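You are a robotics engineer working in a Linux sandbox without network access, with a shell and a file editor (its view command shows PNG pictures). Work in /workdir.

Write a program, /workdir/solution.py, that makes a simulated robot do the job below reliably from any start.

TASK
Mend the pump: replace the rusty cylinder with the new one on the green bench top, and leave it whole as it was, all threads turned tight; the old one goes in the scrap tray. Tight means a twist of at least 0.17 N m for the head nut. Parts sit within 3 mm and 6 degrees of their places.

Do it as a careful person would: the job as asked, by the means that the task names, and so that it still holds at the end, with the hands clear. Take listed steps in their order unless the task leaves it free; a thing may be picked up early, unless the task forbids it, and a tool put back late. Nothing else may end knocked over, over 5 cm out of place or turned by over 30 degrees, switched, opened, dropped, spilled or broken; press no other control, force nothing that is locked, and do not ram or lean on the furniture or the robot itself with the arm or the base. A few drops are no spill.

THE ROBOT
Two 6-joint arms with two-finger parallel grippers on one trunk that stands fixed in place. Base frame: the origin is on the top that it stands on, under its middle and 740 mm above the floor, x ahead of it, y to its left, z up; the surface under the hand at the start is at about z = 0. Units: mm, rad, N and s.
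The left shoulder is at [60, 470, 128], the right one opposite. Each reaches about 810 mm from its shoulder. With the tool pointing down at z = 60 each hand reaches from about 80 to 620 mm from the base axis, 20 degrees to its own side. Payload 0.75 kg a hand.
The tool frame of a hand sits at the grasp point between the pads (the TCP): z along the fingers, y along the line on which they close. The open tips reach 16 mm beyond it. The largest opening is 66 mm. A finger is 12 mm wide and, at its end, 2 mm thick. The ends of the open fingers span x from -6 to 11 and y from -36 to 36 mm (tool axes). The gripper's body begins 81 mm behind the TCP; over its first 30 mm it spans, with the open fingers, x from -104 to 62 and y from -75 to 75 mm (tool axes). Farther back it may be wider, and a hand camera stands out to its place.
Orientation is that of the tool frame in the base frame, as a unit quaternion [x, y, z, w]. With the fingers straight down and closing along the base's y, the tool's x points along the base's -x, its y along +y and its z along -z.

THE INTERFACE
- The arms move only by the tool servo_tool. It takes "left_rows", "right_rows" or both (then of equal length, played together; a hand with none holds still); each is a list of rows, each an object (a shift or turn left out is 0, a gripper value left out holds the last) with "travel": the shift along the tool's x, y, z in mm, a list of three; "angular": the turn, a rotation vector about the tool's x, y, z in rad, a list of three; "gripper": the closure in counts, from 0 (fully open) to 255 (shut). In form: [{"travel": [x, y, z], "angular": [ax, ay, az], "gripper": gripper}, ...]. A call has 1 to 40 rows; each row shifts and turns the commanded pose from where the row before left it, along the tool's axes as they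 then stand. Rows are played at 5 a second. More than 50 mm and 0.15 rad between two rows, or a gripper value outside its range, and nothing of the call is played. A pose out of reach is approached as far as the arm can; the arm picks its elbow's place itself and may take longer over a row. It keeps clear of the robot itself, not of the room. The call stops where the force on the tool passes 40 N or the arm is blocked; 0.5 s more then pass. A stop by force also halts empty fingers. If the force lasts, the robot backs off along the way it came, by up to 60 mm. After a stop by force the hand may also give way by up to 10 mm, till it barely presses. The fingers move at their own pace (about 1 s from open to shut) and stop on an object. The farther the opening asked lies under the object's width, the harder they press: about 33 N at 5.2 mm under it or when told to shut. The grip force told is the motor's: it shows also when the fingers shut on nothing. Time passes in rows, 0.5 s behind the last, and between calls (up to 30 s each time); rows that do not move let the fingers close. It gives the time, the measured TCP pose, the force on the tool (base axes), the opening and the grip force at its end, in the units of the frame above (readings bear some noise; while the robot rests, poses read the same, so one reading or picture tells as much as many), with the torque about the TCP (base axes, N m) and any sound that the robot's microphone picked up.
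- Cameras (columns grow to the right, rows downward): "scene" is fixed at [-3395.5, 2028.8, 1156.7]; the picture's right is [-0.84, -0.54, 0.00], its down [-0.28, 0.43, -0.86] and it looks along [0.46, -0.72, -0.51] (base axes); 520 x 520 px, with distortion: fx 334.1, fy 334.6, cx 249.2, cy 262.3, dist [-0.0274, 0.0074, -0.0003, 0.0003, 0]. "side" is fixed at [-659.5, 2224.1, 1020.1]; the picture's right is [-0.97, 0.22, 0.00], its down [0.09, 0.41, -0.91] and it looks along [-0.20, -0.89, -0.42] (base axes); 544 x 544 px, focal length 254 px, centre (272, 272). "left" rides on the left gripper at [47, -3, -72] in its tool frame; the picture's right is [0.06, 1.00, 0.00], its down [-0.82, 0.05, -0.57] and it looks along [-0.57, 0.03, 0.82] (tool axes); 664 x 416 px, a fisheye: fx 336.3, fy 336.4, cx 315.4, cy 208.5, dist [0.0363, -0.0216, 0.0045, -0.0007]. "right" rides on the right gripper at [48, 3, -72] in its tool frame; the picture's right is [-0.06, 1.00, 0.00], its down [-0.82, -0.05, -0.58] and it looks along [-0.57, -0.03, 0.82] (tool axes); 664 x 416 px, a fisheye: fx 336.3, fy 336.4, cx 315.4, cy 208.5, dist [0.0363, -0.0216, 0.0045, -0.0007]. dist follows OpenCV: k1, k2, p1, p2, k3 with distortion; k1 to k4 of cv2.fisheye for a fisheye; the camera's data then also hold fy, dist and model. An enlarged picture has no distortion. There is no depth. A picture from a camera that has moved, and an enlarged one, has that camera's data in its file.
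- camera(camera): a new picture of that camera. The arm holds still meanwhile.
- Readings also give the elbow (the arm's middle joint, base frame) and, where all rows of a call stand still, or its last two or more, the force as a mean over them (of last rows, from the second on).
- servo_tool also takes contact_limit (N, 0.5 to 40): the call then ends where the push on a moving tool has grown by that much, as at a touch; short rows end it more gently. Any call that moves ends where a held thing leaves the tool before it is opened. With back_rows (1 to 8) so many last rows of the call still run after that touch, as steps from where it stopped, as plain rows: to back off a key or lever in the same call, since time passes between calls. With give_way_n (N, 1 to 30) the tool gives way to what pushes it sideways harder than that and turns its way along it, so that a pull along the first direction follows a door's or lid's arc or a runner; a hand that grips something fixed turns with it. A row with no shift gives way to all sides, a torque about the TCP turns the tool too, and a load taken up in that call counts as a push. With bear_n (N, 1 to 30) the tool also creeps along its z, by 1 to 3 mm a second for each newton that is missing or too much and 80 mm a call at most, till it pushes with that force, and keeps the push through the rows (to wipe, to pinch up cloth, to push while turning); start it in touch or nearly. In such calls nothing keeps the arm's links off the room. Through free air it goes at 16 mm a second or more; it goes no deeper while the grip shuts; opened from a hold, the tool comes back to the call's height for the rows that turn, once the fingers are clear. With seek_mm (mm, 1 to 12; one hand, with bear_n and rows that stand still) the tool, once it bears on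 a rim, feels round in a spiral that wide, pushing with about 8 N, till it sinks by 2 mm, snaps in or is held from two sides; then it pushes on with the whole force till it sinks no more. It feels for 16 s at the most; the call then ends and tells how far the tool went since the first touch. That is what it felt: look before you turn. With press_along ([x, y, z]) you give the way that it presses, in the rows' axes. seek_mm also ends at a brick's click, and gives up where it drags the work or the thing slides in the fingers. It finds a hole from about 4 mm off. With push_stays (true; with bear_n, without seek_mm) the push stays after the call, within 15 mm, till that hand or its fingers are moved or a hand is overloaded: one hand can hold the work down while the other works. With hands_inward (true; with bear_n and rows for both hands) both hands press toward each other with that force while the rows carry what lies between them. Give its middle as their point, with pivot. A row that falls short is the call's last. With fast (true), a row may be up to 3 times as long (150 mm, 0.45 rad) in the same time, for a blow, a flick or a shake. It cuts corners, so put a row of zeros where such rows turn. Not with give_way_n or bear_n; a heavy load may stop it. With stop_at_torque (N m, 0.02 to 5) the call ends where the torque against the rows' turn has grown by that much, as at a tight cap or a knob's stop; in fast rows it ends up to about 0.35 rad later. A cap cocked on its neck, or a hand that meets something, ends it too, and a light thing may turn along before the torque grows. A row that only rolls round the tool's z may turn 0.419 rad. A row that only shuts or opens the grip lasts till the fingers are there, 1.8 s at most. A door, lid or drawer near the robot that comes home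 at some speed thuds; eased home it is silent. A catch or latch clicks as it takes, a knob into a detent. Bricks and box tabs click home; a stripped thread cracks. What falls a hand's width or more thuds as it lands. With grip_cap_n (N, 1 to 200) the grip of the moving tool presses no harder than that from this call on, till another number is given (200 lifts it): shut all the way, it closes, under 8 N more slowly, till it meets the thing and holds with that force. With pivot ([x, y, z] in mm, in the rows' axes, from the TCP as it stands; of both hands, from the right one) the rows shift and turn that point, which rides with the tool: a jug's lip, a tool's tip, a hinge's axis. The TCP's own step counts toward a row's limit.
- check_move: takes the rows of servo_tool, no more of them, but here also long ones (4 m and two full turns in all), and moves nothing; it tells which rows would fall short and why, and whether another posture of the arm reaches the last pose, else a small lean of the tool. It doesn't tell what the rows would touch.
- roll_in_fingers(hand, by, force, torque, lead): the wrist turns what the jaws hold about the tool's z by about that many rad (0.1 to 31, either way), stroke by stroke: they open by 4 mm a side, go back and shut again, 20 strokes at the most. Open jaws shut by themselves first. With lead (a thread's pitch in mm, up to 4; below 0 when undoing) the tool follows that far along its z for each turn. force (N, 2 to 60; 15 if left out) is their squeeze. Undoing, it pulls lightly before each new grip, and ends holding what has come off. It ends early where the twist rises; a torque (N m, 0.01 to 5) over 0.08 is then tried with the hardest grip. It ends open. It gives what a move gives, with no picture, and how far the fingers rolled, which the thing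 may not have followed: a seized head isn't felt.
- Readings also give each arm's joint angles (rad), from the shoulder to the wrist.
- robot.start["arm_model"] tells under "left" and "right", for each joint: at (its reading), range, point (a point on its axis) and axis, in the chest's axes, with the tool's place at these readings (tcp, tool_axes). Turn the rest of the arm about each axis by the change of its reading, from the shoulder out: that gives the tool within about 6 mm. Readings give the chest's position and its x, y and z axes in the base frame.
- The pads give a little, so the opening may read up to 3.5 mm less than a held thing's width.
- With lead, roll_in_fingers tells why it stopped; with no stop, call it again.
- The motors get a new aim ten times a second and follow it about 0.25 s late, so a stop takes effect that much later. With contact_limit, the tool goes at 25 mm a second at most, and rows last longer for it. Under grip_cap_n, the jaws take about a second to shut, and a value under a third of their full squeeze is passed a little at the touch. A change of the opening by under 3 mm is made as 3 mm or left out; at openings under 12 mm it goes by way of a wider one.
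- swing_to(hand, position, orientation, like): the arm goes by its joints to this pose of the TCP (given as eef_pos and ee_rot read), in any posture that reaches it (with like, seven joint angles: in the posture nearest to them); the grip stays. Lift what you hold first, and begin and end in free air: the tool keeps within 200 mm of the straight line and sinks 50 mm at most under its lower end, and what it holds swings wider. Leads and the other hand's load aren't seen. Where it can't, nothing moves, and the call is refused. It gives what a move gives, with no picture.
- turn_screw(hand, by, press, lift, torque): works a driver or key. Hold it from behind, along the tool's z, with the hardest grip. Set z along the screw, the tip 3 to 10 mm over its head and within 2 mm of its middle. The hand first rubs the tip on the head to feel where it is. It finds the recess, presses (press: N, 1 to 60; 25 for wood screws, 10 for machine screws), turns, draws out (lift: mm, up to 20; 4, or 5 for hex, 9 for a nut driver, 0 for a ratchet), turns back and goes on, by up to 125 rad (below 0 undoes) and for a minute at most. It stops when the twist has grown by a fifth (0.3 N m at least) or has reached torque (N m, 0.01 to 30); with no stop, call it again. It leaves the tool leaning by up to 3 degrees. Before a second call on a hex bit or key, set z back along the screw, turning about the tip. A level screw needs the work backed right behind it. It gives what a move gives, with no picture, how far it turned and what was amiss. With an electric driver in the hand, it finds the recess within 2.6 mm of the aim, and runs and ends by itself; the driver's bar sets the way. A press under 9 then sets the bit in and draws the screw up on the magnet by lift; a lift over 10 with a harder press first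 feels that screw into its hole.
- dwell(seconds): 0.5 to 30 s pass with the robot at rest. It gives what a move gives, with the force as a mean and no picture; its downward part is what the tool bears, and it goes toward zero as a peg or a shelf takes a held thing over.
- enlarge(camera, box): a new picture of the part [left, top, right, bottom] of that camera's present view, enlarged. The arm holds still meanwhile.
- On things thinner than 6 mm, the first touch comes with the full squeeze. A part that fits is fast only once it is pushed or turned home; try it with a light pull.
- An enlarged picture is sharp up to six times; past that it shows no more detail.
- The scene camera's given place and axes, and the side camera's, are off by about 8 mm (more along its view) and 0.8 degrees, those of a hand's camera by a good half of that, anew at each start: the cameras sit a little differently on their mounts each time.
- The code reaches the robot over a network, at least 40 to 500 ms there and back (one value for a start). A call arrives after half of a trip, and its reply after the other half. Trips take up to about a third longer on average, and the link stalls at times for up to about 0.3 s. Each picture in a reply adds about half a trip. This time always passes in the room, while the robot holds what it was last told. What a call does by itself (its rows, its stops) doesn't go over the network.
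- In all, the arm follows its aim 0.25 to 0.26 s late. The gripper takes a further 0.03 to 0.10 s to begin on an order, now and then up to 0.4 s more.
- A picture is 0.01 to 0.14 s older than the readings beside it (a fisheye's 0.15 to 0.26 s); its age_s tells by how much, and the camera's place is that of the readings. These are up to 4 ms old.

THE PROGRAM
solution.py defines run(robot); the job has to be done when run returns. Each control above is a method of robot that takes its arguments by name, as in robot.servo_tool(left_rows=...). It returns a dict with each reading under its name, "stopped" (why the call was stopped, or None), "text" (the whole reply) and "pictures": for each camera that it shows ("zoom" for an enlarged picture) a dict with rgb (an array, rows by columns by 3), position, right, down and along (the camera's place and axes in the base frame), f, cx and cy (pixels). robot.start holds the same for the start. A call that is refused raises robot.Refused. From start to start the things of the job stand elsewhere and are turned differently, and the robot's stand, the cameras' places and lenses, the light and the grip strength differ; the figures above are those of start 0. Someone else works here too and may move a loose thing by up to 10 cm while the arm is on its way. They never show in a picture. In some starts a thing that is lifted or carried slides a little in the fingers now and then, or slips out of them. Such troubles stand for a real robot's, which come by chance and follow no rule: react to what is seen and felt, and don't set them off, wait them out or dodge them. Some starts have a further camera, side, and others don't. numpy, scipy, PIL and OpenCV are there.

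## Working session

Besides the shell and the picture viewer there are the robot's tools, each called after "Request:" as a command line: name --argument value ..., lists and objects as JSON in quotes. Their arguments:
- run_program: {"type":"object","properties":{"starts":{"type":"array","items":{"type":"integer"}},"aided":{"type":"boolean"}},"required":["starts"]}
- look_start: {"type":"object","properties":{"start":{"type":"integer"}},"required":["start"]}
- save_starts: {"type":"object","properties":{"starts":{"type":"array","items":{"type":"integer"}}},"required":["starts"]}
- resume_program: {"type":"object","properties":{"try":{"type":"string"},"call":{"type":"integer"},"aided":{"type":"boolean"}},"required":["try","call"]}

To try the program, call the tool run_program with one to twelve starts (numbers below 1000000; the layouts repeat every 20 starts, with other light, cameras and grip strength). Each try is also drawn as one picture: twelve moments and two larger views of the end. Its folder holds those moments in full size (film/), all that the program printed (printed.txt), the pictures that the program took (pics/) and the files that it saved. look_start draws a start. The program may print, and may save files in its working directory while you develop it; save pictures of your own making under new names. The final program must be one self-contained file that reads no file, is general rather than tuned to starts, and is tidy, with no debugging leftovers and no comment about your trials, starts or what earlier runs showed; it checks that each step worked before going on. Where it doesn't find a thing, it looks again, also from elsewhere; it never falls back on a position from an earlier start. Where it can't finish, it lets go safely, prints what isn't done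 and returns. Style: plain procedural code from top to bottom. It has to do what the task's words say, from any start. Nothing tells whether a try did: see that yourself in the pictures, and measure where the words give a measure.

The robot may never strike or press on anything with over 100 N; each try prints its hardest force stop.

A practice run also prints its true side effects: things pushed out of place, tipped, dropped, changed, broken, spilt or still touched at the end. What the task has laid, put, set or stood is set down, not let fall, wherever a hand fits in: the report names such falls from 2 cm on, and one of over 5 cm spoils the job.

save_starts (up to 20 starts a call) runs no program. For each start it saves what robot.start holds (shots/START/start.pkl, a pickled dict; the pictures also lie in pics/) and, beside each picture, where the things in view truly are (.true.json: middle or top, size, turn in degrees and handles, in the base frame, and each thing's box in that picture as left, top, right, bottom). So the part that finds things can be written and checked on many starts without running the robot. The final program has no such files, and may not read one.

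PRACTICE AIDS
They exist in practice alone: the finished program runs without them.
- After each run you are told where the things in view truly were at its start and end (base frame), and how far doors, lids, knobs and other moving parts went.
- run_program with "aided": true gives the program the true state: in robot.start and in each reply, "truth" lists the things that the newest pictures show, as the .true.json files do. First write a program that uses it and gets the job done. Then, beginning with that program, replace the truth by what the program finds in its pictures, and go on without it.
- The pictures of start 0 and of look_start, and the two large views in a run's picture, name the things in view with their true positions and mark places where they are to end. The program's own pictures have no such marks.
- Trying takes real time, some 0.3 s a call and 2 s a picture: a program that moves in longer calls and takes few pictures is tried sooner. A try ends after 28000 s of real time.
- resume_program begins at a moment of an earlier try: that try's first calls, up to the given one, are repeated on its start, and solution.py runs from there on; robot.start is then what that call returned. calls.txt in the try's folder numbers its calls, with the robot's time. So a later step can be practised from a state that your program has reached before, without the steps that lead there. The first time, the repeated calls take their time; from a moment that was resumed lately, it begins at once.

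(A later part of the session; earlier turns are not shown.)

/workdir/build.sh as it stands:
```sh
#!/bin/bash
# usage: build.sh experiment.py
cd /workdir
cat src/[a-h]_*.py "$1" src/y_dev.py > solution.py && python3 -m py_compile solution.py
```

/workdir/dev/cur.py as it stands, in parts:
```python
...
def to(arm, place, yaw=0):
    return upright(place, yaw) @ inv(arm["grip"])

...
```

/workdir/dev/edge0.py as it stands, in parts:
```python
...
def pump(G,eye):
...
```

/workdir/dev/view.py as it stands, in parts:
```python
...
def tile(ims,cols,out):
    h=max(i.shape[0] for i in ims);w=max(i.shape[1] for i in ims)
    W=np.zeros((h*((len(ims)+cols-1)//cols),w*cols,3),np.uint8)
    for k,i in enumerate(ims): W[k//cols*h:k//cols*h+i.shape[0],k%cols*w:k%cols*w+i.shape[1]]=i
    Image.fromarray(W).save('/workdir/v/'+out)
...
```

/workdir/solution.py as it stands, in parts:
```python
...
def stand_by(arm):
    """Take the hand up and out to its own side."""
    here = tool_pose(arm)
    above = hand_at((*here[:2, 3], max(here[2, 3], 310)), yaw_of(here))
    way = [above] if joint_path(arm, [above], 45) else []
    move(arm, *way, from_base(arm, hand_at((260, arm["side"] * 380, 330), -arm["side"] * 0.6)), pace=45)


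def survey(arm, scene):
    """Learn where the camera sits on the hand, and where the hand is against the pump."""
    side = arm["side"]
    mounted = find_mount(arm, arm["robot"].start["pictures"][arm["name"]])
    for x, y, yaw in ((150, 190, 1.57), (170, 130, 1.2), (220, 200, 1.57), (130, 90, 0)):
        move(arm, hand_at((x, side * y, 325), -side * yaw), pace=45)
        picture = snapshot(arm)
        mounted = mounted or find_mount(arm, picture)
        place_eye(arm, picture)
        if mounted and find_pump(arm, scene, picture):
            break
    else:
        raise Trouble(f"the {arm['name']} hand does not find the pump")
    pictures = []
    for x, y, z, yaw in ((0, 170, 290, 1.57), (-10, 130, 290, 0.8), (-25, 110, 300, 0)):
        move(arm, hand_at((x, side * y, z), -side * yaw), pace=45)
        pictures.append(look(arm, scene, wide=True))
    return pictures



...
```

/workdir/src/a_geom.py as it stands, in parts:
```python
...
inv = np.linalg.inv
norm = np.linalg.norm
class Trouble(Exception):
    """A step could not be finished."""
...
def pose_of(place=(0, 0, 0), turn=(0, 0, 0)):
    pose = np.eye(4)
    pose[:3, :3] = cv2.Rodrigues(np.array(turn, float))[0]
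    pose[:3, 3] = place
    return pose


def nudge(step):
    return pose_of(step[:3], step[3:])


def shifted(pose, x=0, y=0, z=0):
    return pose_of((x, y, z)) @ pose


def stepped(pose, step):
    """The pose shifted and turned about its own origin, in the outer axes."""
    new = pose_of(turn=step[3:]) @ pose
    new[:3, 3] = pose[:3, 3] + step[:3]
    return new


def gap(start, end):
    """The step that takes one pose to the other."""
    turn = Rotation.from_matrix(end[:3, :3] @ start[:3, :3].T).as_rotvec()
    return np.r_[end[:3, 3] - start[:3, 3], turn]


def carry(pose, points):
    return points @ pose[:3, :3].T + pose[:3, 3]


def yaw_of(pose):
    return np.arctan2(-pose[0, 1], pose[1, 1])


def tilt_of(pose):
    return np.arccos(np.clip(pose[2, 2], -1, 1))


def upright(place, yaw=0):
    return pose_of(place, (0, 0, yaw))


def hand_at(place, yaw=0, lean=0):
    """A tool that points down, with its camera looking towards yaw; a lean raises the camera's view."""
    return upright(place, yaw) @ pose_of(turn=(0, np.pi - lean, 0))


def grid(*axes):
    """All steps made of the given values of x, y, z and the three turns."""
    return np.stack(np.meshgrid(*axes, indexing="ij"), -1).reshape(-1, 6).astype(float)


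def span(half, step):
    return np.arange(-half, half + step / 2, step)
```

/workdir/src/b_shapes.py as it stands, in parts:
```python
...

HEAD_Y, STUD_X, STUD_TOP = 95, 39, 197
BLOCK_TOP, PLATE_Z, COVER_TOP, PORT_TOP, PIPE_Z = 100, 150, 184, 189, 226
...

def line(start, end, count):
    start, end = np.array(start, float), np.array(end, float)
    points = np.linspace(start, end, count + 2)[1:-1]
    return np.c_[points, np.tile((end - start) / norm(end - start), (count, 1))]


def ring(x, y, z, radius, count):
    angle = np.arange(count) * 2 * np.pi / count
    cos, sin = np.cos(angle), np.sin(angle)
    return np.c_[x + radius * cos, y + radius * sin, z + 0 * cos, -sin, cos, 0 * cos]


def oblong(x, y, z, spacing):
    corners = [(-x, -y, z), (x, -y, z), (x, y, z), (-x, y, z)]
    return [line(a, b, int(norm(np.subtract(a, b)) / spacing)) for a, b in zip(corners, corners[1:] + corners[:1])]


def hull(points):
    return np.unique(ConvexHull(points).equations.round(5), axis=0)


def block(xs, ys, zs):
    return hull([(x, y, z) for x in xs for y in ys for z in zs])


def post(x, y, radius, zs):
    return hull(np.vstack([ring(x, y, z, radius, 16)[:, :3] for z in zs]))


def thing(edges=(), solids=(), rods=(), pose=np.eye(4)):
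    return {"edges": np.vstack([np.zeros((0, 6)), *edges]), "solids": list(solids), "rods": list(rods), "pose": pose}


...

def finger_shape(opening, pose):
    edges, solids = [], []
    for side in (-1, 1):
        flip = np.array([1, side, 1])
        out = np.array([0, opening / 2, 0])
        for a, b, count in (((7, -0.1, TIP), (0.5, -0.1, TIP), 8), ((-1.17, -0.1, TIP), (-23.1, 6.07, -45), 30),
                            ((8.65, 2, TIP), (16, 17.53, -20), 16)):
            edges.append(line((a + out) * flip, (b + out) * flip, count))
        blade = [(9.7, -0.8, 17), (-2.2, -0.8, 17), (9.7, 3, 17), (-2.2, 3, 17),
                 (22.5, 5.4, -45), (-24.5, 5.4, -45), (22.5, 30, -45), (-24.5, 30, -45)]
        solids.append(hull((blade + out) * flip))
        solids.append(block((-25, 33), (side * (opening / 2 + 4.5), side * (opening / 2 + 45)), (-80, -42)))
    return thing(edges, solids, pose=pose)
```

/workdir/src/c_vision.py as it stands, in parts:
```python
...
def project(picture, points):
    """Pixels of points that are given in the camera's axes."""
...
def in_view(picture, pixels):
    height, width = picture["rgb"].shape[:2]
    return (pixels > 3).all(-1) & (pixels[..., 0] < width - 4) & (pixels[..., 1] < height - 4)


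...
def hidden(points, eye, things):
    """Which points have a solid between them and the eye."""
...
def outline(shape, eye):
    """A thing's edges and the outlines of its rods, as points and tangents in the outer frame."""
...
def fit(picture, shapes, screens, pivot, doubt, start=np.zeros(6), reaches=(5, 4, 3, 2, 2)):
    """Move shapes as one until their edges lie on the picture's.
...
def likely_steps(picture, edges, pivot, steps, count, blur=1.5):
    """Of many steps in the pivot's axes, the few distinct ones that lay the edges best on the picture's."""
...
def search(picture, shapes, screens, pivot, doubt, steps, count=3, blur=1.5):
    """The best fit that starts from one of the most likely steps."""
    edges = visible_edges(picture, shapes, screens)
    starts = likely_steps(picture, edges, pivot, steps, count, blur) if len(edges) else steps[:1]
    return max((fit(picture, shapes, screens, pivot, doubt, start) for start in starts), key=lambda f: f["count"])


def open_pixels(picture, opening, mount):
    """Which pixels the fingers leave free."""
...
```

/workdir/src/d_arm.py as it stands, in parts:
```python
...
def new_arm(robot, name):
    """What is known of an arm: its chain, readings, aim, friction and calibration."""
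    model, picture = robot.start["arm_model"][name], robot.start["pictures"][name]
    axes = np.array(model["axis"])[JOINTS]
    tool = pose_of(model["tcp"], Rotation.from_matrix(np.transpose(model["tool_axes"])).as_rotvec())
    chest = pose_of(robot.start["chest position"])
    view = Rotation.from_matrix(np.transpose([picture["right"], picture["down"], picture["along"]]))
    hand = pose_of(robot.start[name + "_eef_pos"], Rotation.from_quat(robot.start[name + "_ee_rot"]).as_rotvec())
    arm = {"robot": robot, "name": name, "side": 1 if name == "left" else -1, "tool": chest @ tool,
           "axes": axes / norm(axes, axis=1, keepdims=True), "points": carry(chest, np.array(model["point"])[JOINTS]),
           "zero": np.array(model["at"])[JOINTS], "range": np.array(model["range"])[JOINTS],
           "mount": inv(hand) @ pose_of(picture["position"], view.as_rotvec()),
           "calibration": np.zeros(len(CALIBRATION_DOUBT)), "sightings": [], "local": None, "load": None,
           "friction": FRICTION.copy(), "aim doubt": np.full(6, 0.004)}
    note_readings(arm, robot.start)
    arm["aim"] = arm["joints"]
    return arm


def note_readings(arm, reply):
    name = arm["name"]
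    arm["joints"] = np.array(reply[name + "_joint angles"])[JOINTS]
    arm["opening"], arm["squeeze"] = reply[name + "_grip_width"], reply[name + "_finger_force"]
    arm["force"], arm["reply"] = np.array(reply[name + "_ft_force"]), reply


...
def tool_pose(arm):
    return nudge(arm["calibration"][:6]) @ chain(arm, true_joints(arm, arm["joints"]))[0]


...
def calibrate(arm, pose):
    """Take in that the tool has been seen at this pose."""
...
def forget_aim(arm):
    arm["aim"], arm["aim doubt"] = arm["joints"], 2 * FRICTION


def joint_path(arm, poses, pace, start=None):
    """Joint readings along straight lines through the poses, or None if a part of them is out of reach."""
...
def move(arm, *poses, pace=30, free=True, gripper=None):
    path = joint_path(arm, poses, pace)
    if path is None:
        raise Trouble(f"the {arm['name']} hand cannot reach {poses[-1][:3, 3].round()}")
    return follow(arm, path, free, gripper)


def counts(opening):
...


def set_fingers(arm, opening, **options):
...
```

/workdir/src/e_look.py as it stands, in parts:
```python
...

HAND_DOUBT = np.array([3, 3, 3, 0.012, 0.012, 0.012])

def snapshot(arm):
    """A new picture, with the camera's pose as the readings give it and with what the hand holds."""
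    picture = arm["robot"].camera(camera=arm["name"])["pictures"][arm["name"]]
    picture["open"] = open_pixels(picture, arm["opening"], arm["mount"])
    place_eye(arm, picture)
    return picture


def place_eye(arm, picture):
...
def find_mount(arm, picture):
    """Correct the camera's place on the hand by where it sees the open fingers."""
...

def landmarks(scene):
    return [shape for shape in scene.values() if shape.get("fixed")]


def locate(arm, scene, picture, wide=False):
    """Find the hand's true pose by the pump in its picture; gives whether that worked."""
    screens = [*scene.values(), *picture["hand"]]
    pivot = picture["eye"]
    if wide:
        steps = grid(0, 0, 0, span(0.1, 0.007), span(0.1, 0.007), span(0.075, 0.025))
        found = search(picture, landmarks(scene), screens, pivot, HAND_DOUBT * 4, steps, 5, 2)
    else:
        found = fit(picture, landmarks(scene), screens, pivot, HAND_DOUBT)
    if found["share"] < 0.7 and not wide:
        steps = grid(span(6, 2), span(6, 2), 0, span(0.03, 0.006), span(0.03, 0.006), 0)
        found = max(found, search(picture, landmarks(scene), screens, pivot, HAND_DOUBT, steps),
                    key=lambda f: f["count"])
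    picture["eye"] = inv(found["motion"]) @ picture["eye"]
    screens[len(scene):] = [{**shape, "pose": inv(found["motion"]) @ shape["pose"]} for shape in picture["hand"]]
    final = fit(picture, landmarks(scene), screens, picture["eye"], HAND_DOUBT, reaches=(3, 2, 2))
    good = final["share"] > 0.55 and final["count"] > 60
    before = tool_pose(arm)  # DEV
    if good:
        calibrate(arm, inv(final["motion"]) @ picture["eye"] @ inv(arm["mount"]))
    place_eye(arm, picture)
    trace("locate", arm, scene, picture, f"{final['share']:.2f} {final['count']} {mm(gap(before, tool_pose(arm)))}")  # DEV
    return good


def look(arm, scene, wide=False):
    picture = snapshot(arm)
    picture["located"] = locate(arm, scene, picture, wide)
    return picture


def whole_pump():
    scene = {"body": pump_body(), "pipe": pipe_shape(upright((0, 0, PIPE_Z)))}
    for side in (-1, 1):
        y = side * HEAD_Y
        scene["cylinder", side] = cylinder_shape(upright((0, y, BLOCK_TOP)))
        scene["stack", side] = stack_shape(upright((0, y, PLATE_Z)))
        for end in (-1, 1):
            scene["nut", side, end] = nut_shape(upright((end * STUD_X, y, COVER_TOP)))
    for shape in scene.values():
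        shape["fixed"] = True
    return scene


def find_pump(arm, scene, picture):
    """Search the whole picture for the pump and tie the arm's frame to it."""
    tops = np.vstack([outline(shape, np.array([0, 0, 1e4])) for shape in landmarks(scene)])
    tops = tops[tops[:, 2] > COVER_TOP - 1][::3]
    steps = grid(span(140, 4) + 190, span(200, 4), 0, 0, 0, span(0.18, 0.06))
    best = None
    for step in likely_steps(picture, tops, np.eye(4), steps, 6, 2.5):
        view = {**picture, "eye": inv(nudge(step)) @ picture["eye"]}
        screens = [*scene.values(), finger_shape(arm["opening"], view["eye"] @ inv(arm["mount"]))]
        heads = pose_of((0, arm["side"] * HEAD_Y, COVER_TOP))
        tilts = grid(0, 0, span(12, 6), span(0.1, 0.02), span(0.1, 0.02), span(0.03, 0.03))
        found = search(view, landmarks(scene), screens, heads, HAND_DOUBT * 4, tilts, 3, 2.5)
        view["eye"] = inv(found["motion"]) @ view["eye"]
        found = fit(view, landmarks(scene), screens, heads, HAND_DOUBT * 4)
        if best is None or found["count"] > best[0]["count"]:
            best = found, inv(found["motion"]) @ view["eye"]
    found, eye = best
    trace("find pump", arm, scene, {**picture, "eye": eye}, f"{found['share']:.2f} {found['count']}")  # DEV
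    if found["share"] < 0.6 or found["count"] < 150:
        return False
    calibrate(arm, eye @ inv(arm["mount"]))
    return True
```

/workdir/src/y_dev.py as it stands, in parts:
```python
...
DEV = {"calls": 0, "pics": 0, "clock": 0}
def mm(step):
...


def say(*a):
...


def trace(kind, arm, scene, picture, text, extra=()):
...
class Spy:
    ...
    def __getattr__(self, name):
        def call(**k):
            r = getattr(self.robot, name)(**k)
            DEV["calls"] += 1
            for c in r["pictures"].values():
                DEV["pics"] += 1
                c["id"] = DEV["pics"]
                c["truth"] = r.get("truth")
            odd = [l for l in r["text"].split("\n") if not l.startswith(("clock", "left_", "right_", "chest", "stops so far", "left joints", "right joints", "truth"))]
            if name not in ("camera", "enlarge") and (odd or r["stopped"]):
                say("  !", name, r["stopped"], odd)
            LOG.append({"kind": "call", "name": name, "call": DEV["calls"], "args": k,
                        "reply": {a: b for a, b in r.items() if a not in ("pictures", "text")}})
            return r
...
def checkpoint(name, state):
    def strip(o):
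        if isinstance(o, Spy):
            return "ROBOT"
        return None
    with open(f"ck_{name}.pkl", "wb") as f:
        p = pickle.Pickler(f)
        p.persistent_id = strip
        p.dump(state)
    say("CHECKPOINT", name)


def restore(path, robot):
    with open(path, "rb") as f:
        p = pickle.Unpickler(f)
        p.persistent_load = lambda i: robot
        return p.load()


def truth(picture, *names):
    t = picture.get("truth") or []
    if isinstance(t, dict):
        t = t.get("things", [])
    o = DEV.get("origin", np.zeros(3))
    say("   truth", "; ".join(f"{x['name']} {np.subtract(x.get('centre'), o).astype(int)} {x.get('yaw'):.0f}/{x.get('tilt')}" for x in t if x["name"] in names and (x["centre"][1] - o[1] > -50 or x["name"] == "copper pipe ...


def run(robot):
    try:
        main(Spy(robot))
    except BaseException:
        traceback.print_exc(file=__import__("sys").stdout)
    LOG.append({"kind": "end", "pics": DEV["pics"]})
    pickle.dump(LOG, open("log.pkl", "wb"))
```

View /workdir/v/a.png

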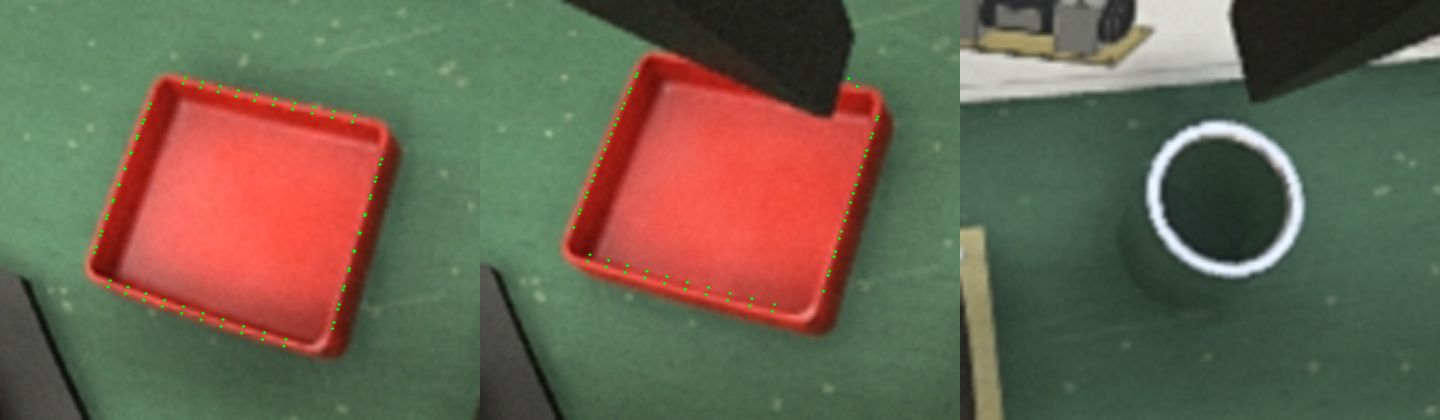

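```bash
cd /workdir; python3 - <<'E'
s=open('src/b_shapes.py').read()
head=s[:s.index("HEAD_Y, STUD_X")]
mid=s[s.index("def line("):s.index("def thing(")]
fingers=s[s.index("def finger_shape("):]
new=head+'''HEAD_Y, STUD_X, STUD_TOP, PISTON_TOP = 95, 39, 194, 133
CYLINDER_Z, PLATE_Z, LID_Z, NUT_Z, PORT_TOP, PIPE_Z = 100, 150, 158, 184, 189, 226
NUT_H, THREAD, PITCH, LEG = 20, 6.3, 1.0, 50
TIP = 16


'''+mid+'''def thing(edges=(), solids=(), rods=(), pose=np.eye(4), **facts):
    """Facts of a loose part: the width and the height at which it is pinched, and the radius that it covers."""
    edges = np.vstack([np.zeros((0, 6)), *edges])
    return {"edges": edges, "solids": list(solids), "rods": list(rods), "pose": pose, "fixed": False, **facts}


def pump_body():
    edges = oblong(65.1, 170.1, 8, 6) + [ring(x, y, 8.5, 3.5, 8) for x in (-55, 55) for y in (-158, 158)]
    motor = np.vstack([ring(0, 52, y, 45, 16)[:, [0, 2, 1]] for y in (-160, 160)])
    solids = [block((-65, 65), (-170, 170), (0, 8)), hull(motor), block((-50, -40), (-40, 40), (30, 72))]
    rods = []
    for y in (-HEAD_Y, HEAD_Y):
        edges += [ring(0, y, PISTON_TOP, 19.5, 28), ring(0, y, 128.2, 22, 28), ring(0, y, 133.3, 3.55, 12)]
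        solids += [block((-48, 48), (y - 34, y + 34), (8, CYLINDER_Z)), post(0, y, 20, (116, 132))]
        for x in (-STUD_X, STUD_X):
            edges.append(ring(x, y, STUD_TOP + 0.2, 2, 16))
            solids.append(post(x, y, 2.9, (CYLINDER_Z, STUD_TOP - 0.5)))
            rods.append(((x, y, CYLINDER_Z + 3), (x, y, STUD_TOP), 2.95, 18))
    return thing(edges, solids, rods)


def cylinder_shape(pose):
    edges = [ring(0, 0, 50, 27.55, 48), ring(0, 0, 50, 23, 48)]
    return thing(edges, [post(0, 0, 27.5, (0, 50))], [], pose, kind="cylinder", width=54.8, pinch=30, radius=28)


def plate_shape(pose):
    """The valve plate with the valve in its pocket."""
    edges = oblong(50, 27.95, 8, 4) + [ring(x, 0, z, 3.95, 16) for x, z in ((-STUD_X, 8), (STUD_X, 8), (0, 18.2))]
    solids = [block((-50, 50), (-28, 28), (0, 8)), post(0, 0, 8.5, (8, 17))]
    return thing(edges, solids, [], pose, kind="plate", width=55.5, pinch=3, radius=58)


def lid_shape(pose):
    """The gasket with the cover on it; the gasket is the wider, so a grip on it lifts both."""
    edges = [ring(0, 0, 31.2, 9.6, 24), *oblong(51.15, 29.2, 0, 6)]
    for side in (-1, 1):
        edges += [line((side * 50, -28, 26), (side * 50, 28, 26), 16), ring(side * STUD_X, 0, 26, 4, 16)]
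        for a, b in ((-50, -22.6), (-12.6, 12.6), (22.6, 50)):
            edges.append(line((a, side * 27.95, 26), (b, side * 27.95, 26), 7))
        for x in (12.55, 15.65, 19.55, 22.65):
            edges.append(line((side * x, -28, 26), (side * x, 28, 26), 8))
    solids = [block((-50, 50), (-28, 28), (0, 26)), block((-51.2, 51.2), (-29.2, 29.2), (-0.5, 4)),
              post(0, 0, 9.5, (26, 31))]
    return thing(edges, solids, [], pose, kind="lid", width=57.9, pinch=0, radius=59)


def nut_shape(pose):
    edges = [ring(0, 0, NUT_H + 0.2, 11.8, 36), ring(0, 0, NUT_H + 0.2, 3.1, 20)]
    solids = [post(0, 0, 12.3, (10, NUT_H)), post(0, 0, 7.5, (0, 10))]
    return thing(edges, solids, [], pose, kind="nut", width=22.6, pinch=4.5, radius=13)


def pipe_shape(pose):
    """The origin is in the middle of the bar, which runs along x; the legs point down."""
    bend = 15
    rods = [((bend - HEAD_Y, 0, 0), (HEAD_Y - bend, 0, 0), 5, 36)]
    edges, solids = [], [hull(np.vstack([ring(0, 0, x, 5.1, 16)[:, [2, 0, 1]] for x in (-88, 88)]))]
    for side in (-1, 1):
        arc = [(side * (HEAD_Y - bend + bend * np.sin(a)), 0, bend * (np.cos(a) - 1)) for a in np.arange(5) * np.pi / 8]
        rods += [(start, end, 5, 2) for start, end in zip(arc, arc[1:])]
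        rods.append((arc[-1], (side * HEAD_Y, 0, -LEG), 5, 12))
        edges.append(ring(side * HEAD_Y, 0, -LEG, 5, 12))
        solids.append(post(side * HEAD_Y, 0, 5.1, (-LEG - 0.5, -8)))
    return thing(edges, solids, rods, pose, kind="pipe", width=8.7, pinch=-10, radius=105)


def tray_shape(pose):
    return thing([], [block((-60, 60), (-50, 50), (0, 25))], [], pose, kind="tray", radius=78)


'''+fingers
open('src/b_shapes.py','w').write(new)

s=open('src/e_look.py').read()
s=s[:s.index("def landmarks(")]+'''def landmarks(scene):
    return [shape for shape in scene.values() if shape["fixed"]]


def locate(arm, scene, picture, wide=False):
    """Find the hand's true pose by the pump in its picture; gives whether that worked."""
    screens = [*scene.values(), *picture["hand"]]
    eye = picture["eye"]
    if wide:
        steps = grid(0, 0, 0, span(0.1, 0.007), span(0.1, 0.007), span(0.075, 0.025))
        rough = search(picture, landmarks(scene), screens, eye, HAND_DOUBT * 10, steps, 5, 2)
        eye = inv(rough["motion"]) @ eye
    found = fit({**picture, "eye": eye}, landmarks(scene), screens, eye, HAND_DOUBT * (4 if wide else 1))
    if found["share"] < 0.7 and not wide:
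        steps = grid(span(6, 2), span(6, 2), 0, span(0.03, 0.006), span(0.03, 0.006), 0)
        other = search(picture, landmarks(scene), screens, eye, HAND_DOUBT * 2, steps)
        found = other if other["count"] > 1.15 * found["count"] else found
    good = found["share"] > 0.6 and found["count"] > 50
    before = tool_pose(arm)  # DEV
    if good:
        calibrate(arm, inv(found["motion"]) @ eye @ inv(arm["mount"]))
    place_eye(arm, picture)
    trace("locate", arm, scene, picture, f"{found['share']:.2f} {found['count']} {mm(gap(before, tool_pose(arm)))}")  # DEV
    return good


def look(arm, scene, wide=False):
    picture = snapshot(arm)
    picture["located"] = locate(arm, scene, picture, wide)
    return picture


def whole_pump():
    scene = {"body": pump_body(), "pipe": pipe_shape(upright((0, 0, PIPE_Z), np.pi / 2))}
    for side in (-1, 1):
        y = side * HEAD_Y
        scene["cylinder", side] = cylinder_shape(upright((0, y, CYLINDER_Z)))
        scene["plate", side] = plate_shape(upright((0, y, PLATE_Z)))
        scene["lid", side] = lid_shape(upright((0, y, LID_Z)))
        for end in (-1, 1):
            scene["nut", side, end] = nut_shape(upright((end * STUD_X, y, NUT_Z)))
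    for shape in scene.values():
        shape["fixed"] = True
    return scene


'''+s[s.index("def find_pump("):]
s=s.replace("HAND_DOUBT = np.array([3, 3, 3, 0.012, 0.012, 0.012])","HAND_DOUBT = np.array([1.2, 1.2, 1.2, 0.005, 0.005, 0.005])")
a=s.index("def find_pump(");s=s[:a]+s[a:].replace("HAND_DOUBT * 4","HAND_DOUBT * 10").replace("COVER_TOP","NUT_Z")
s=s.replace("""    tops = np.vstack([outline(shape, np.array([0, 0, 1e4])) for shape in landmarks(scene)])
    tops = tops[tops[:, 2] > NUT_Z - 1][::3]
""","""    above = np.array([0, 0, 1e4])
    tops = np.vstack([outline(shape, above) for shape in landmarks(scene)])
    tops = tops[(tops[:, 2] > NUT_Z - 1) & ~hidden(tops[:, :3], above, scene.values())][::3]
""")
s+='''def spot(picture, scene, shape, steps=None):
    """Fit a part that stands near where it is thought to be, and keep its pose if the picture bears it out."""
    steps = grid(span(6, 1), span(6, 1), 0, 0, 0, 0) if steps is None else steps
    doubt = [3, 3, 1.5, 0.004, 0.004, 0.03]
    found = search(picture, [shape], [*scene.values(), *picture["hand"]], shape["pose"], doubt, steps)
    good = agrees(found, shape)
    before = shape["pose"]  # DEV
    if good:
        shape["pose"] = found["motion"] @ shape["pose"]
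    trace("spot", DEV["arm"], scene, picture, f"{found['share']:.2f} {found['count']} {shape['kind']} {mm(gap(before, shape['pose']))} at {shape['pose'][:3, 3].round(1)}")  # DEV
    return good


def agrees(found, shape):
    return found["share"] > (0.45 if shape["kind"] == "nut" else 0.55) and found["count"] >= 20


def check_grip(arm, scene, picture):
    """Fit the held part in a picture of either hand, and note how it lies in the fingers."""
    load, tool = arm["load"], tool_pose(arm)
    load["pose"] = tool @ arm["grip"]
    tips = tool @ pose_of((0, 0, TIP))
    doubt = [2, 0.7, 1.5, 0.01, 0.015 if load["kind"] == "nut" else 0.04, 0.01]
    screens = [*scene.values(), picture["hand"][0], finger_shape(arm["opening"], tool), load]
    found = fit(picture, [load], screens, tips, doubt)
    if found["share"] < 0.7:
        steps = grid(span(12, 1), 0, span(10, 1), 0, span(0.3, 0.05), 0)
        other = search(picture, [load], screens, tips, doubt, steps, 5)
        found = other if other["count"] > 1.15 * found["count"] else found
    before = arm["grip"]  # DEV
    if agrees(found, load):
        load["pose"] = found["motion"] @ load["pose"]
        arm["grip"] = inv(tool) @ load["pose"]
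    trace("grip", DEV["arm"], scene, picture, f"{found['share']:.2f} {found['count']} {load['kind']} {mm(gap(before, arm['grip']))} at {load['pose'][:3, 3].round(1)} {np.degrees(tilt_of(load['pose'])):.1f}", [load])  # DEV
    return agrees(found, load)


'''
s=s.replace('''    picture["open"] = open_pixels(picture, arm["opening"], arm["mount"])
    place_eye''','''    picture["open"] = open_pixels(picture, arm["opening"], arm["mount"])
    DEV["arm"] = arm  # DEV
    place_eye''')
open('src/e_look.py','w').write(s)
E
cat > src/f_survey.py <<'E'
# ---------------------------------------------------------------- the bench

CELL = 5
CELLS = np.stack(np.meshgrid(span(380, CELL) + 60, span(680, CELL), 0, indexing="ij"), -1)[:, :, 0]
HAND_BALLS = np.array([(4, -40, 0, 14), (4, 40, 0, 14), (0, -50, -40, 26), (0, 50, -40, 26), (0, -45, -100, 36),
                       (0, 45, -100, 36), (45, 0, -82, 20), (-78, 0, -110, 32), (-40, 0, -125, 32), (0, 0, -150, 42),
                       (0, 0, -205, 45)])


def colours(picture, points):
    """The colours at which points show; black where they do not."""
    pixels = project(picture, carry(inv(picture["eye"]), points))
    seen = in_view(picture, pixels)
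    column, row = np.moveaxis(np.rint(pixels * seen[..., None]).astype(int), -1, 0)
    return cv2.medianBlur(picture["rgb"], 5)[row, column] * (seen * picture["open"][row, column])[..., None].astype(float)


def map_bench(bench, picture):
    """Mark the cells that show the bare green top."""
    red, green, blue = np.moveaxis(colours(picture, CELLS), -1, 0)
    bench |= (green > 1.15 * red + 4) & (green > 1.03 * blue) & (green > 25)


def gap_to(shape, points):
    local = carry(inv(shape["pose"]), points)
    return np.min([(local @ planes[:, :3].T + planes[:, 3]).max(-1) for planes in shape["solids"]], 0)


def free_around(scene, bench):
    """For each cell the distance to whatever is neither bare top nor a known thing."""
    for shape in scene.values():
        bench |= gap_to(shape, CELLS + (0, 0, 2)) < 22
    whole = cv2.morphologyEx(bench.astype(np.uint8), cv2.MORPH_CLOSE, np.ones((7, 7)))
    return cv2.distanceTransform(np.pad(whole, 1), cv2.DIST_L2, 5)[1:-1, 1:-1] * CELL


def room_at(scene, free, points):
    """How far points are from all things; what is unknown counts as tall."""
    cells = np.rint((points[..., :2] - CELLS[0, 0, :2]) / CELL).astype(int).clip(0, np.subtract(free.shape, 1))
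    return np.min([free[cells[..., 0], cells[..., 1]], *(gap_to(shape, points) for shape in scene.values())], 0)


def hand_room(scene, free, poses):
    """How much room the open hand has at each pose."""
    centres = HAND_BALLS[:, :3] @ poses[:, :3, :3].transpose(0, 2, 1) + poses[:, None, :3, 3]
    return (room_at(scene, free, centres) - HAND_BALLS[:, 3]).min(1)


def see_tray(scene, picture):
    """Look for the red tray; gives whether all of it is in the picture."""
    red, green, blue = np.moveaxis(colours(picture, CELLS + (0, 0, 18)), -1, 0)
    mask = ((red > 1.7 * green + 20) & (red > 1.7 * blue + 20)).astype(np.uint8)
    mask = cv2.morphologyEx(mask, cv2.MORPH_OPEN, np.ones((2, 2)), anchor=(0, 0))
    for contour in cv2.findContours(mask, cv2.RETR_EXTERNAL, cv2.CHAIN_APPROX_NONE)[0]:
        points = CELLS[contour[:, 0, 1], contour[:, 0, 0], :2].astype(np.float32)
        middle, size, angle = cv2.minAreaRect(points)
        if 105 < max(size) < 145 and 85 < min(size) < 125 and cv2.contourArea(points) > 0.8 * size[0] * size[1]:
            scene["tray"] = tray_shape(upright((*middle, 0), np.radians(angle + 90 * (size[1] > size[0]))))
            say("tray", np.round(middle), np.round(size), round(angle))  # DEV
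            return True
    return False


def see_standing(scene, picture, shape, middle=(60, 0), reach=(330, 520)):
    """Search a part of the bench for a part that stands upright."""
    yaws = [0] if shape["kind"] in ("nut", "cylinder") else span(np.pi / 2, 0.09)
    pace = 1.5 if shape["kind"] == "nut" else 3
    steps = grid(middle[0] + span(reach[0], pace), middle[1] + span(reach[1], pace), 0, 0, 0, 0)
    steps = steps[colours(picture, steps[:, :3] + shape["edges"][:, :3].mean(0)).any(1)]
    steps = (steps[:, None] + grid(0, 0, 0, 0, 0, yaw_of(shape["pose"]) + np.array(yaws))).reshape(-1, 6)
    others = [other for other in scene.values() if other is not shape]
    best = None
    for step in likely_steps(picture, shape["edges"][::1 + len(shape["edges"]) // 50], np.eye(4), steps, 6):
        guess = {**shape, "pose": nudge(step)}
        found = fit(picture, [guess], [*others, *picture["hand"]], guess["pose"], [3, 3, 2, 0.004, 0.004, 0.05])
        pose = found["motion"] @ guess["pose"]
        apart = min(gap_to(other, pose[:3, 3] + (0, 0, 5)) for other in others) > min(shape["radius"], 28) - 6
        whole = found["count"] > 0.5 * len(shape["edges"])
        if apart and whole and found["share"] > 0.6 and (best is None or found["count"] > best[0]["count"]):
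            best = found, pose
    if best:
        shape["pose"] = best[1]
        trace("seen", DEV["arm"], scene, picture, f"{best[0]['share']:.2f} {best[0]['count']} {shape['kind']} {best[1][:3, 3].round(1)}", [shape])  # DEV
    return best is not None


def rustiness(scene, pictures, side):
    """How much redder than green the wall of a head's cylinder shows."""
    wall = np.vstack([ring(0, side * HEAD_Y, z, 27.6, 24)[:, :3] for z in range(CYLINDER_Z + 6, PLATE_Z - 8, 6)])
    seen = np.vstack([colours(picture, wall[~hidden(wall, picture["eye"][:3, 3], scene.values())])
                      for picture in pictures])
    seen = seen[seen.any(1)]
    return np.median((seen[:, 0] - seen[:, 1]) / seen.sum(1))


# ---------------------------------------------------------------- getting about

def from_base(arm, pose):
    return nudge(arm["calibration"][:6]) @ pose


def heading(arm, pose):
    """The yaw of a pose, counted without a jump through all that the wrist can turn to."""
    return (yaw_of(pose) + arm["side"] + np.pi) % (2 * np.pi) - np.pi - arm["side"]


def route(arm, start, end, height):
    """Poses that lead up to a height, across and down again."""
    up, over = (shifted(pose, z=max(0, height - pose[2, 3])) for pose in (start, end))
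    if norm(end[:2, 3] - start[:2, 3]) < 20 and norm(gap(start, end)[3:]) < 0.2:
        return [end]
    half = stepped(up, np.r_[(over - up)[:3, 3], 0, 0, heading(arm, end) - heading(arm, start)] / 2)
    return [pose for pose, before in zip((up, half, over, end), (start, up, half, over)) if norm(pose - before) > 0.01]


def travel(arm, pose, height=250, pace=35, gripper=None):
    return move(arm, *route(arm, tool_pose(arm), pose, height), pace=pace, gripper=gripper)


def settle(arm, pose, within=0.6):
    for _ in range(3):
        miss = gap(tool_pose(arm), pose)
        if norm(miss[:2]) < within and abs(miss[2]) < 1.5 * within and norm(miss[3:]) < 0.008:
            break
        move(arm, pose, pace=5)


def stand_by(arm):
    """Take the hand up and out to its own side."""
    travel(arm, from_base(arm, hand_at((230, arm["side"] * 340, 320), -arm["side"] * 0.6)), pace=45)


def survey(arm, scene):
    """Learn where the camera sits on the hand and the hand against the pump, and picture this side of the bench."""
    side = arm["side"]
    mounted = find_mount(arm, arm["robot"].start["pictures"][arm["name"]])
    for x, y, yaw in ((150, 190, 1.57), (170, 130, 1.2), (220, 200, 1.57), (130, 90, 0)):
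        move(arm, hand_at((x, side * y, 325), -side * yaw), pace=45)
        picture = snapshot(arm)
        mounted = mounted or find_mount(arm, picture)
        place_eye(arm, picture)
        if mounted and find_pump(arm, scene, picture):
            break
    else:
        raise Trouble(f"the {arm['name']} hand does not find the pump")
    pictures = []
    for x, y, z, yaw in ((0, 170, 290, 1.57), (-10, 130, 290, 0.8), (-25, 110, 300, 0)):
        move(arm, hand_at((x, side * y, z), -side * yaw), pace=45)
        pictures.append(look(arm, scene, wide=True))
    for x, y, yaw in ((60, 250, 0), (220, 200, 0), (230, 340, 0.6)):
        move(arm, from_base(arm, hand_at((x, side * y, 320), -side * yaw)), pace=45)
        pictures.append(look(arm, scene))
    return pictures


E
cat > src/g_handle.py <<'E'
# ---------------------------------------------------------------- handling parts

SAFE_Z = 222
PAD_X = 3.5


def pinch(shape, lean=0):
    """The tool's pose on a part, in the part's axes; a nut lies on the axis of the wrist."""
    return hand_at((0, 0, shape["pinch"]), 0, lean) @ pose_of((0 if shape["kind"] == "nut" else -PAD_X, 0, -TIP))


def with_load(arm, pose):
    return pose @ inv(arm["grip"])


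def carry_height(arm):
    """The height of the tool at which its load passes over the pump."""
    lowest = -LEG if arm["load"]["kind"] == "pipe" else 0
    return SAFE_Z - lowest + inv(arm["grip"])[2, 3]


def unsettle(arm):
    arm["aim doubt"] = np.maximum(arm["aim doubt"], 0.008)


def close_in(arm, scene, name, lean=0):
    """Bring the open fingers down round a part, looking on the way; gives whether it was still there."""
    shape = scene[name]
    opening = counts(shape["width"] + 24)
    for height in (80, 28):
        travel(arm, shifted(shape["pose"] @ pinch(shape, lean), z=height), gripper=opening)
        picture = look(arm, scene)
        if not shape["fixed"] and not spot(picture, scene, shape):
            return False
    target = shape["pose"] @ pinch(shape, lean)
    move(arm, shifted(target, z=24), shifted(target, z=4), pace=8)
    settle(arm, shifted(target, z=4))
    move(arm, target, pace=3, free=shape["pose"][2, 3] > 50)
    say("close in", name, mm(gap(target, tool_pose(arm))))  # DEV
    return True


def grab(arm, scene, name):
    """Shut the fingers on a part; gives whether they stopped at its width."""
    shape, tool = scene[name], tool_pose(arm)
    set_fingers(arm, 0)
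    say("grab", name, arm["opening"], mm(gap(tool, tool_pose(arm))))  # DEV
    if abs(arm["opening"] - shape["width"]) > 1.3:
        set_fingers(arm, shape["width"] + 20)
        return False
    del scene[name]
    shape["fixed"] = False
    grip = inv(tool_pose(arm)) @ shape["pose"]
    grip[1, 3] = 0
    arm["load"], arm["grip"] = shape, grip
    unsettle(arm)
    return True


def let_go(arm, scene, name):
    shape = arm["load"]
    shape["pose"] = tool_pose(arm) @ arm["grip"]
    scene[name], arm["load"] = shape, None
    set_fingers(arm, shape["width"] + 16)
    unsettle(arm)


def press_to(arm, pose, beyond, pace=2.5):
    """Lower the load to a pose and aim a little beyond; gives by how much it stays short."""
    target = with_load(arm, pose)
    move(arm, shifted(target, z=-beyond), pace=pace, free=False)
    say("   press", mm(gap(target, tool_pose(arm))), slack(arm))  # DEV
    return (tool_pose(arm) @ arm["grip"])[2, 3] - pose[2, 3]


def relax(arm):
    """Stop pressing."""
    move(arm, tool_pose(arm), free=False)


def free_place(arm, scene, bench):
    """A pose on the bench for the held part, near the pump, with room for the hand."""
    free, load = free_around(scene, bench), arm["load"]
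    places = CELLS[::3, ::3].reshape(-1, 3)
    shoulder = carry(from_base(arm, np.eye(4)), arm["points"][0])
    places = places[np.abs(norm((places - shoulder)[:, :2], axis=1) - 360) < 140]
    room = room_at(scene, free, places + (0, 0, 5)) - load["radius"]
    places, room = places[room > 22], room[room > 22]
    here, options = tool_pose(arm), []
    for yaw in span(2.4, 0.4) - arm["side"]:
        poses = np.tile(with_load(arm, upright((0, 0, 0), yaw)), (len(places), 1, 1))
        poses[:, :3, 3] += places
        least = np.minimum(room, hand_room(scene, free, poses))
        costs = norm((places - here[:3, 3])[:, :2], axis=1) - 8 * least.clip(max=35) + 15 * abs(yaw - heading(arm, here))
        options += [(cost, *place, yaw) for cost, place in zip(costs[least > 12], places[least > 12])]
    for _, x, y, z, yaw in sorted(options)[:200]:
        pose = upright((x, y, z), yaw)
        if joint_path(arm, route(arm, here, with_load(arm, pose), carry_height(arm)), 45):
            return pose
    raise Trouble("there is no free place on the bench")


def set_down(arm, scene, name, pose):
    """Carry the held part to a pose on the bench or in the tray, and leave it there."""
    travel(arm, with_load(arm, shifted(pose, z=35)), carry_height(arm), pace=25)
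    check_grip(arm, scene, look(arm, scene))
    move(arm, with_load(arm, shifted(pose, z=7)), pace=6)
    for depth in (2, 5, 8):
        if press_to(arm, pose, depth) + depth > 1.5:
            break
    relax(arm)
    let_go(arm, scene, name)
    move(arm, shifted(tool_pose(arm), z=30), shifted(tool_pose(arm), z=70), pace=12)
    picture = look(arm, scene)
    spot(picture, scene, scene[name])
    truth(picture, name)  # DEV


def lift_off(arm, scene, height):
    """Raise the held part straight up, to a height of its origin."""
    pose = tool_pose(arm) @ arm["grip"]
    move(arm, with_load(arm, shifted(pose, z=6)), pace=2.5)
    move(arm, with_load(arm, shifted(pose, z=height - pose[2, 3])), pace=6)
    picture = look(arm, scene)
    check_grip(arm, scene, picture)
    truth(picture, arm["load"]["kind"])  # DEV


def put_on(arm, scene, seat, entry, beyond=3):
    """Lower the held part onto its seat; its origin is at the height entry when it meets what guides it."""
    above = shifted(seat, z=entry - seat[2, 3])
    for attempt in range(5):
        for height in (20, 5):
            move(arm, with_load(arm, shifted(above, z=height)), pace=6)
            picture = look(arm, scene)
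            check_grip(arm, scene, picture)
        settle(arm, with_load(arm, shifted(above, z=4)), 0.4)
        say("  above", mm(gap(with_load(arm, shifted(above, z=4)), tool_pose(arm))))  # DEV
        press_to(arm, shifted(above, z=-3), 1, pace=1.5)
        picture = look(arm, scene)
        check_grip(arm, scene, picture)
        truth(picture, arm["load"]["kind"])  # DEV
        if arm["load"]["pose"][2, 3] < entry - 1.5 and tilt_of(arm["load"]["pose"]) < 0.04:
            break
    else:
        raise Trouble(f"the {arm['load']['kind']} does not go on")
    short = press_to(arm, seat, beyond, pace=3)
    say("seated", arm["load"]["kind"], round(short, 1))  # DEV
    return short


E
cat > src/h_steps.py <<'E'
# ---------------------------------------------------------------- the steps

STROKE = 3.8
PIPE_LEAN = 0.25


def rolls(angle, pace=0.41):
    """Rows that turn the wrist alone, anticlockwise seen from above."""
    count = int(abs(angle) / pace) + 1
    return [{"angular": [0, 0, -angle / count]}] * count


def turn_wrist(arm, rows, **options):
    """Play rows that only roll and grip; gives whether they were not stopped."""
    reply = arm["robot"].servo_tool(**{arm["name"] + "_rows": rows}, **options)
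    note_readings(arm, reply)
    arm["aim"] = arm["aim"] - np.eye(6)[5] * sum(row["angular"][2] for row in rows if "angular" in row)
    if reply["stopped"]:
        forget_aim(arm)
    return not reply["stopped"]


def first_yaw(arm):
    """Where an undoing stroke begins; the strokes keep the hand's bracket away from the trunk."""
    return -STROKE / 2 - 0.37 * arm["side"]


def park_pipe(arm, scene, side):
    """Pull the pipe out of both ports and hang it across the nuts of the good head."""
    scene["pipe"]["pose"] = upright((0, 0, PIPE_Z), side * np.pi / 2)
    close_in(arm, scene, "pipe", PIPE_LEAN)
    if not grab(arm, scene, "pipe"):
        raise Trouble("the pipe is not gripped")
    lift_off(arm, scene, SAFE_Z + LEG - 6)
    rest = upright((0, -side * HEAD_Y, NUT_Z + NUT_H + 5))
    move(arm, with_load(arm, shifted(arm["load"]["pose"], y=-side * 50)))
    travel(arm, with_load(arm, shifted(rest, z=12)), carry_height(arm) - 6, pace=20)
    check_grip(arm, scene, look(arm, scene))
    press_to(arm, rest, 2.5)
    relax(arm)
    let_go(arm, scene, "pipe")
    move(arm, shifted(tool_pose(arm), z=50), pace=12)
    picture = look(arm, scene)
    spot(picture, scene, scene["pipe"])
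    truth(picture, "pipe")  # DEV


def undo_nut(arm, scene, name):
    """Unscrew a nut and end holding it above its stud."""
    nut = scene[name]
    seat = nut["pose"][:3, 3]
    nut["pose"] = upright(seat, first_yaw(arm))
    close_in(arm, scene, name)
    nut["fixed"] = False
    ajar = counts(nut["width"] + 10)
    for strokes in (11, 3, 3):
        for _ in range(strokes):
            turn_wrist(arm, [{"gripper": 255}, *rolls(STROKE), {}, {"gripper": ajar}, *rolls(-STROKE)])
        nut["pose"] = upright(seat + (0, 0, THREAD), -arm["side"] * np.pi / 2)
        move(arm, nut["pose"] @ pinch(nut), pace=20)
        look(arm, scene)
        settle(arm, nut["pose"] @ pinch(nut))
        if not grab(arm, scene, name):
            raise Trouble("a nut is not gripped")
        held = tool_pose(arm)
        move(arm, shifted(held, z=5), pace=2, free=False)
        say("  pull", mm(gap(held, tool_pose(arm))), slack(arm))  # DEV
        if tool_pose(arm)[2, 3] > held[2, 3] + 2.5:
            lift_off(arm, scene, SAFE_Z)
            return
        relax(arm)
        let_go(arm, scene, name)
        move(arm, upright(seat, first_yaw(arm)) @ pinch(nut), pace=20)
    raise Trouble("a nut does not come off")


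def fetch(arm, scene, name, lean=0):
    if not (close_in(arm, scene, name, lean) and grab(arm, scene, name)):
        raise Trouble(f"{name} is not gripped")
    lift_off(arm, scene, max(STUD_TOP + 12, 0) if scene_height(arm) > 50 else 30)


def scene_height(arm):
    return arm["load"]["pose"][2, 3]


def plan_cylinder(arms, scene, bench, side):
    """Choose the hand, its lean and its yaws with which the new cylinder gets from the bench onto the piston."""
    free = free_around(scene, bench)
    new, options = scene["new"], []
    others = {name: shape for name, shape in scene.items() if shape is not new}
    yaws = span(np.pi, np.pi / 12)
    for arm in arms:
        for lean in (0, 0.2, 0.35, 0.5, 0.6):
            grip, here = pinch(new, lean), tool_pose(arm)
            seat = upright((0, side * HEAD_Y, CYLINDER_Z), -arm["side"] * 0.6 * (lean > 0))
            way = [pose @ grip for pose in (*cylinder_way(arm, seat), shifted(seat, y=-8 * arm["side"], z=68), seat)]
            poses = [upright(new["pose"][:3, 3], yaw) for yaw in yaws]
            rooms = hand_room(others, free, np.array(poses) @ grip)
            for room, pose in sorted(zip(rooms, poses), key=lambda o: 5 * abs(heading(arm, o[1]) + arm["side"]) - min(o[0], 35)):
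                height = SAFE_Z + grip[2, 3]
                if joint_path(arm, route(arm, here, pose @ grip, 250) + route(arm, pose @ grip, way[0], height) + way[1:], 45):
                    options.append((min(room, 20) - 30 * lean - 5 * (arm["side"] != side), arm, lean, pose, seat))
                    say("  option", arm["name"], lean, round(room), round(np.degrees(yaw_of(pose))))  # DEV
                    break
    if not options:
        raise Trouble("no hand reaches both the new cylinder and its place")
    return max(options, key=lambda option: option[0])[1:]


def cylinder_way(arm, seat):
    """A cylinder comes down beside the studs and passes between them, with the fingers above their tops."""
    beside = shifted(seat, y=arm["side"] * 75)
    return [shifted(beside, z=SAFE_Z - CYLINDER_Z), shifted(beside, z=68), shifted(seat, z=68)]


def fit_cylinder(arms, scene, bench, side):
    arm, lean, pose, seat = plan_cylinder(arms, scene, bench, side)
    scene["new"]["pose"] = pose
    for other in arms:
        if other is not arm:
            stand_by(other)
    fetch(arm, scene, "new", lean)
    way = cylinder_way(arm, seat)
    travel(arm, with_load(arm, way[0]), carry_height(arm), pace=25)
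    for pose in way[1:]:
        check_grip(arm, scene, look(arm, scene))
        move(arm, with_load(arm, pose), pace=12)
    put_on(arm, scene, seat, PISTON_TOP - 4)
    relax(arm)
    let_go(arm, scene, ("cylinder", side))
    move(arm, shifted(tool_pose(arm), z=70), pace=10)
    picture = look(arm, scene)
    spot(picture, scene, scene["cylinder", side])
    truth(picture, "cylinder")  # DEV
    move(arm, shifted(tool_pose(arm), y=arm["side"] * 75, z=45))
    if arm["side"] != side:
        stand_by(arm)


def fit_slab(arm, scene, name, seat):
    fetch(arm, scene, name)
    travel(arm, with_load(arm, shifted(seat, z=SAFE_Z - seat[2, 3])), carry_height(arm), pace=20)
    put_on(arm, scene, seat, STUD_TOP - 1)
    relax(arm)
    let_go(arm, scene, name)
    move(arm, shifted(tool_pose(arm), z=70), pace=10)
    picture = look(arm, scene)
    spot(picture, scene, scene[name])
    truth(picture, name)  # DEV


def start_job(robot):
    scene, bench = whole_pump(), np.zeros(CELLS.shape[:2], bool)
    arms = [new_arm(robot, name) for name in ("left", "right")]
    for arm in arms:
        stand_by(arm)
    pictures = [picture for arm in arms for picture in survey(arm, scene)]
    set_origin(arms[0])  # DEV
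    new = cylinder_shape(np.eye(4))
    for picture in pictures:
        map_bench(bench, picture)
    rust = {side: rustiness(scene, pictures, side) for side in (-1, 1)}
    say("rust", rust)  # DEV
    side = max(rust, key=rust.get)
    if not any(see_tray(scene, picture) for picture in pictures):
        raise Trouble("the tray is not found")
    if not any(see_standing(scene, picture, new) for picture in pictures[::-1]):
        raise Trouble("the new cylinder is not found")
    scene["new"] = new
    truth(pictures[-1], "cylinder", "tray")  # DEV
    return scene, bench, arms[::side], side


def strip_head(scene, bench, arms, side):
    near, far = arms
    park_pipe(far, scene, side)
    stand_by(far)
    for end in (-1, 1):
        undo_nut(near, scene, ("nut", side, end))
        set_down(near, scene, ("nut", side, end), free_place(near, scene, bench))
    for kind in ("lid", "plate"):
        fetch(near, scene, (kind, side))
        set_down(near, scene, (kind, side), free_place(near, scene, bench))
    fetch(near, scene, ("cylinder", side))
    tray = scene.pop("tray")
    place = tray["pose"][:3, 3] + (0, 0, 4)
    poses = [upright(place, yaw) for yaw in span(1.6, 0.4) - near["side"]]
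    rooms = hand_room(scene, free_around(scene, bench), np.array([with_load(near, pose) for pose in poses]))
    set_down(near, scene, "old", poses[rooms.argmax()])
    scene["tray"] = tray


E
python3 - <<'E'
s=open('/workdir/src/y_dev.py').read()
a=s.index("def truth(");b=s.index("def run(")
s=s[:a]+'''ALIAS = {"nut": ["head nut"], "lid": ["head gasket", "head cover"], "plate": ["valve plate", "outlet valve"], "pipe": ["copper pipe"],
         "cylinder": ["cylinder", "rusty cylinder"], "old": ["rusty cylinder"], "new": ["cylinder"], "tray": ["scrap tray"]}


def set_origin(arm):
    o = -arm["calibration"][:2]
    DEV["origin"] = np.array([round((o[0] - 25) / 50) * 50 + 25, round((o[1] - 30) / 50) * 50 + 30, 0])
    say("origin", DEV["origin"], o)


def truth(picture, *names):
    t = picture.get("truth") or []
    if isinstance(t, dict):
        t = t.get("things", [])
    names = [m for n in names for m in ALIAS[n if isinstance(n, str) else n[0]]]
    o = DEV.get("origin", np.zeros(3))
    t = [x for x in t if x["name"] in names and (abs(x["centre"][1] - o[1] + 95) > 2 or x["name"] == "copper pipe" or x["centre"][2] < 60)]
    if t:
        say("   truth", "; ".join(f"{x['name']} {np.subtract(x['centre'], o).astype(int)} {x['yaw']:.0f}/{x['tilt']}" for x in t))


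def slack(arm):
    return f"F {arm['force']} slack {((arm['aim'] - arm['joints']) * 1000).round().astype(int)} open {arm['opening']}"


'''+s[b:]
s=s.replace('''        p.dump(state)''','''        p.dump((state, DEV.get("origin")))''').replace('''        return p.load()''','''        state, DEV["origin"] = p.load()
        return state''')
open('/workdir/src/y_dev.py','w').write(s)
E
cat > dev/e8.py <<'E'
def main(robot):
    state = scene, bench, arms, side = start_job(robot)
    checkpoint("survey", state)
    strip_head(*state)
    checkpoint("bare", state)
    fit_cylinder(arms, scene, bench, side)
    checkpoint("cyl", state)
    fit_slab(arms[0], scene, ("plate", side), upright((0, side * HEAD_Y, PLATE_Z)))
    checkpoint("plate", state)
    fit_slab(arms[0], scene, ("lid", side), upright((0, side * HEAD_Y, LID_Z)))
    checkpoint("lid", state)
E
./build.sh dev/e8.py
```

```text
(no output)
```

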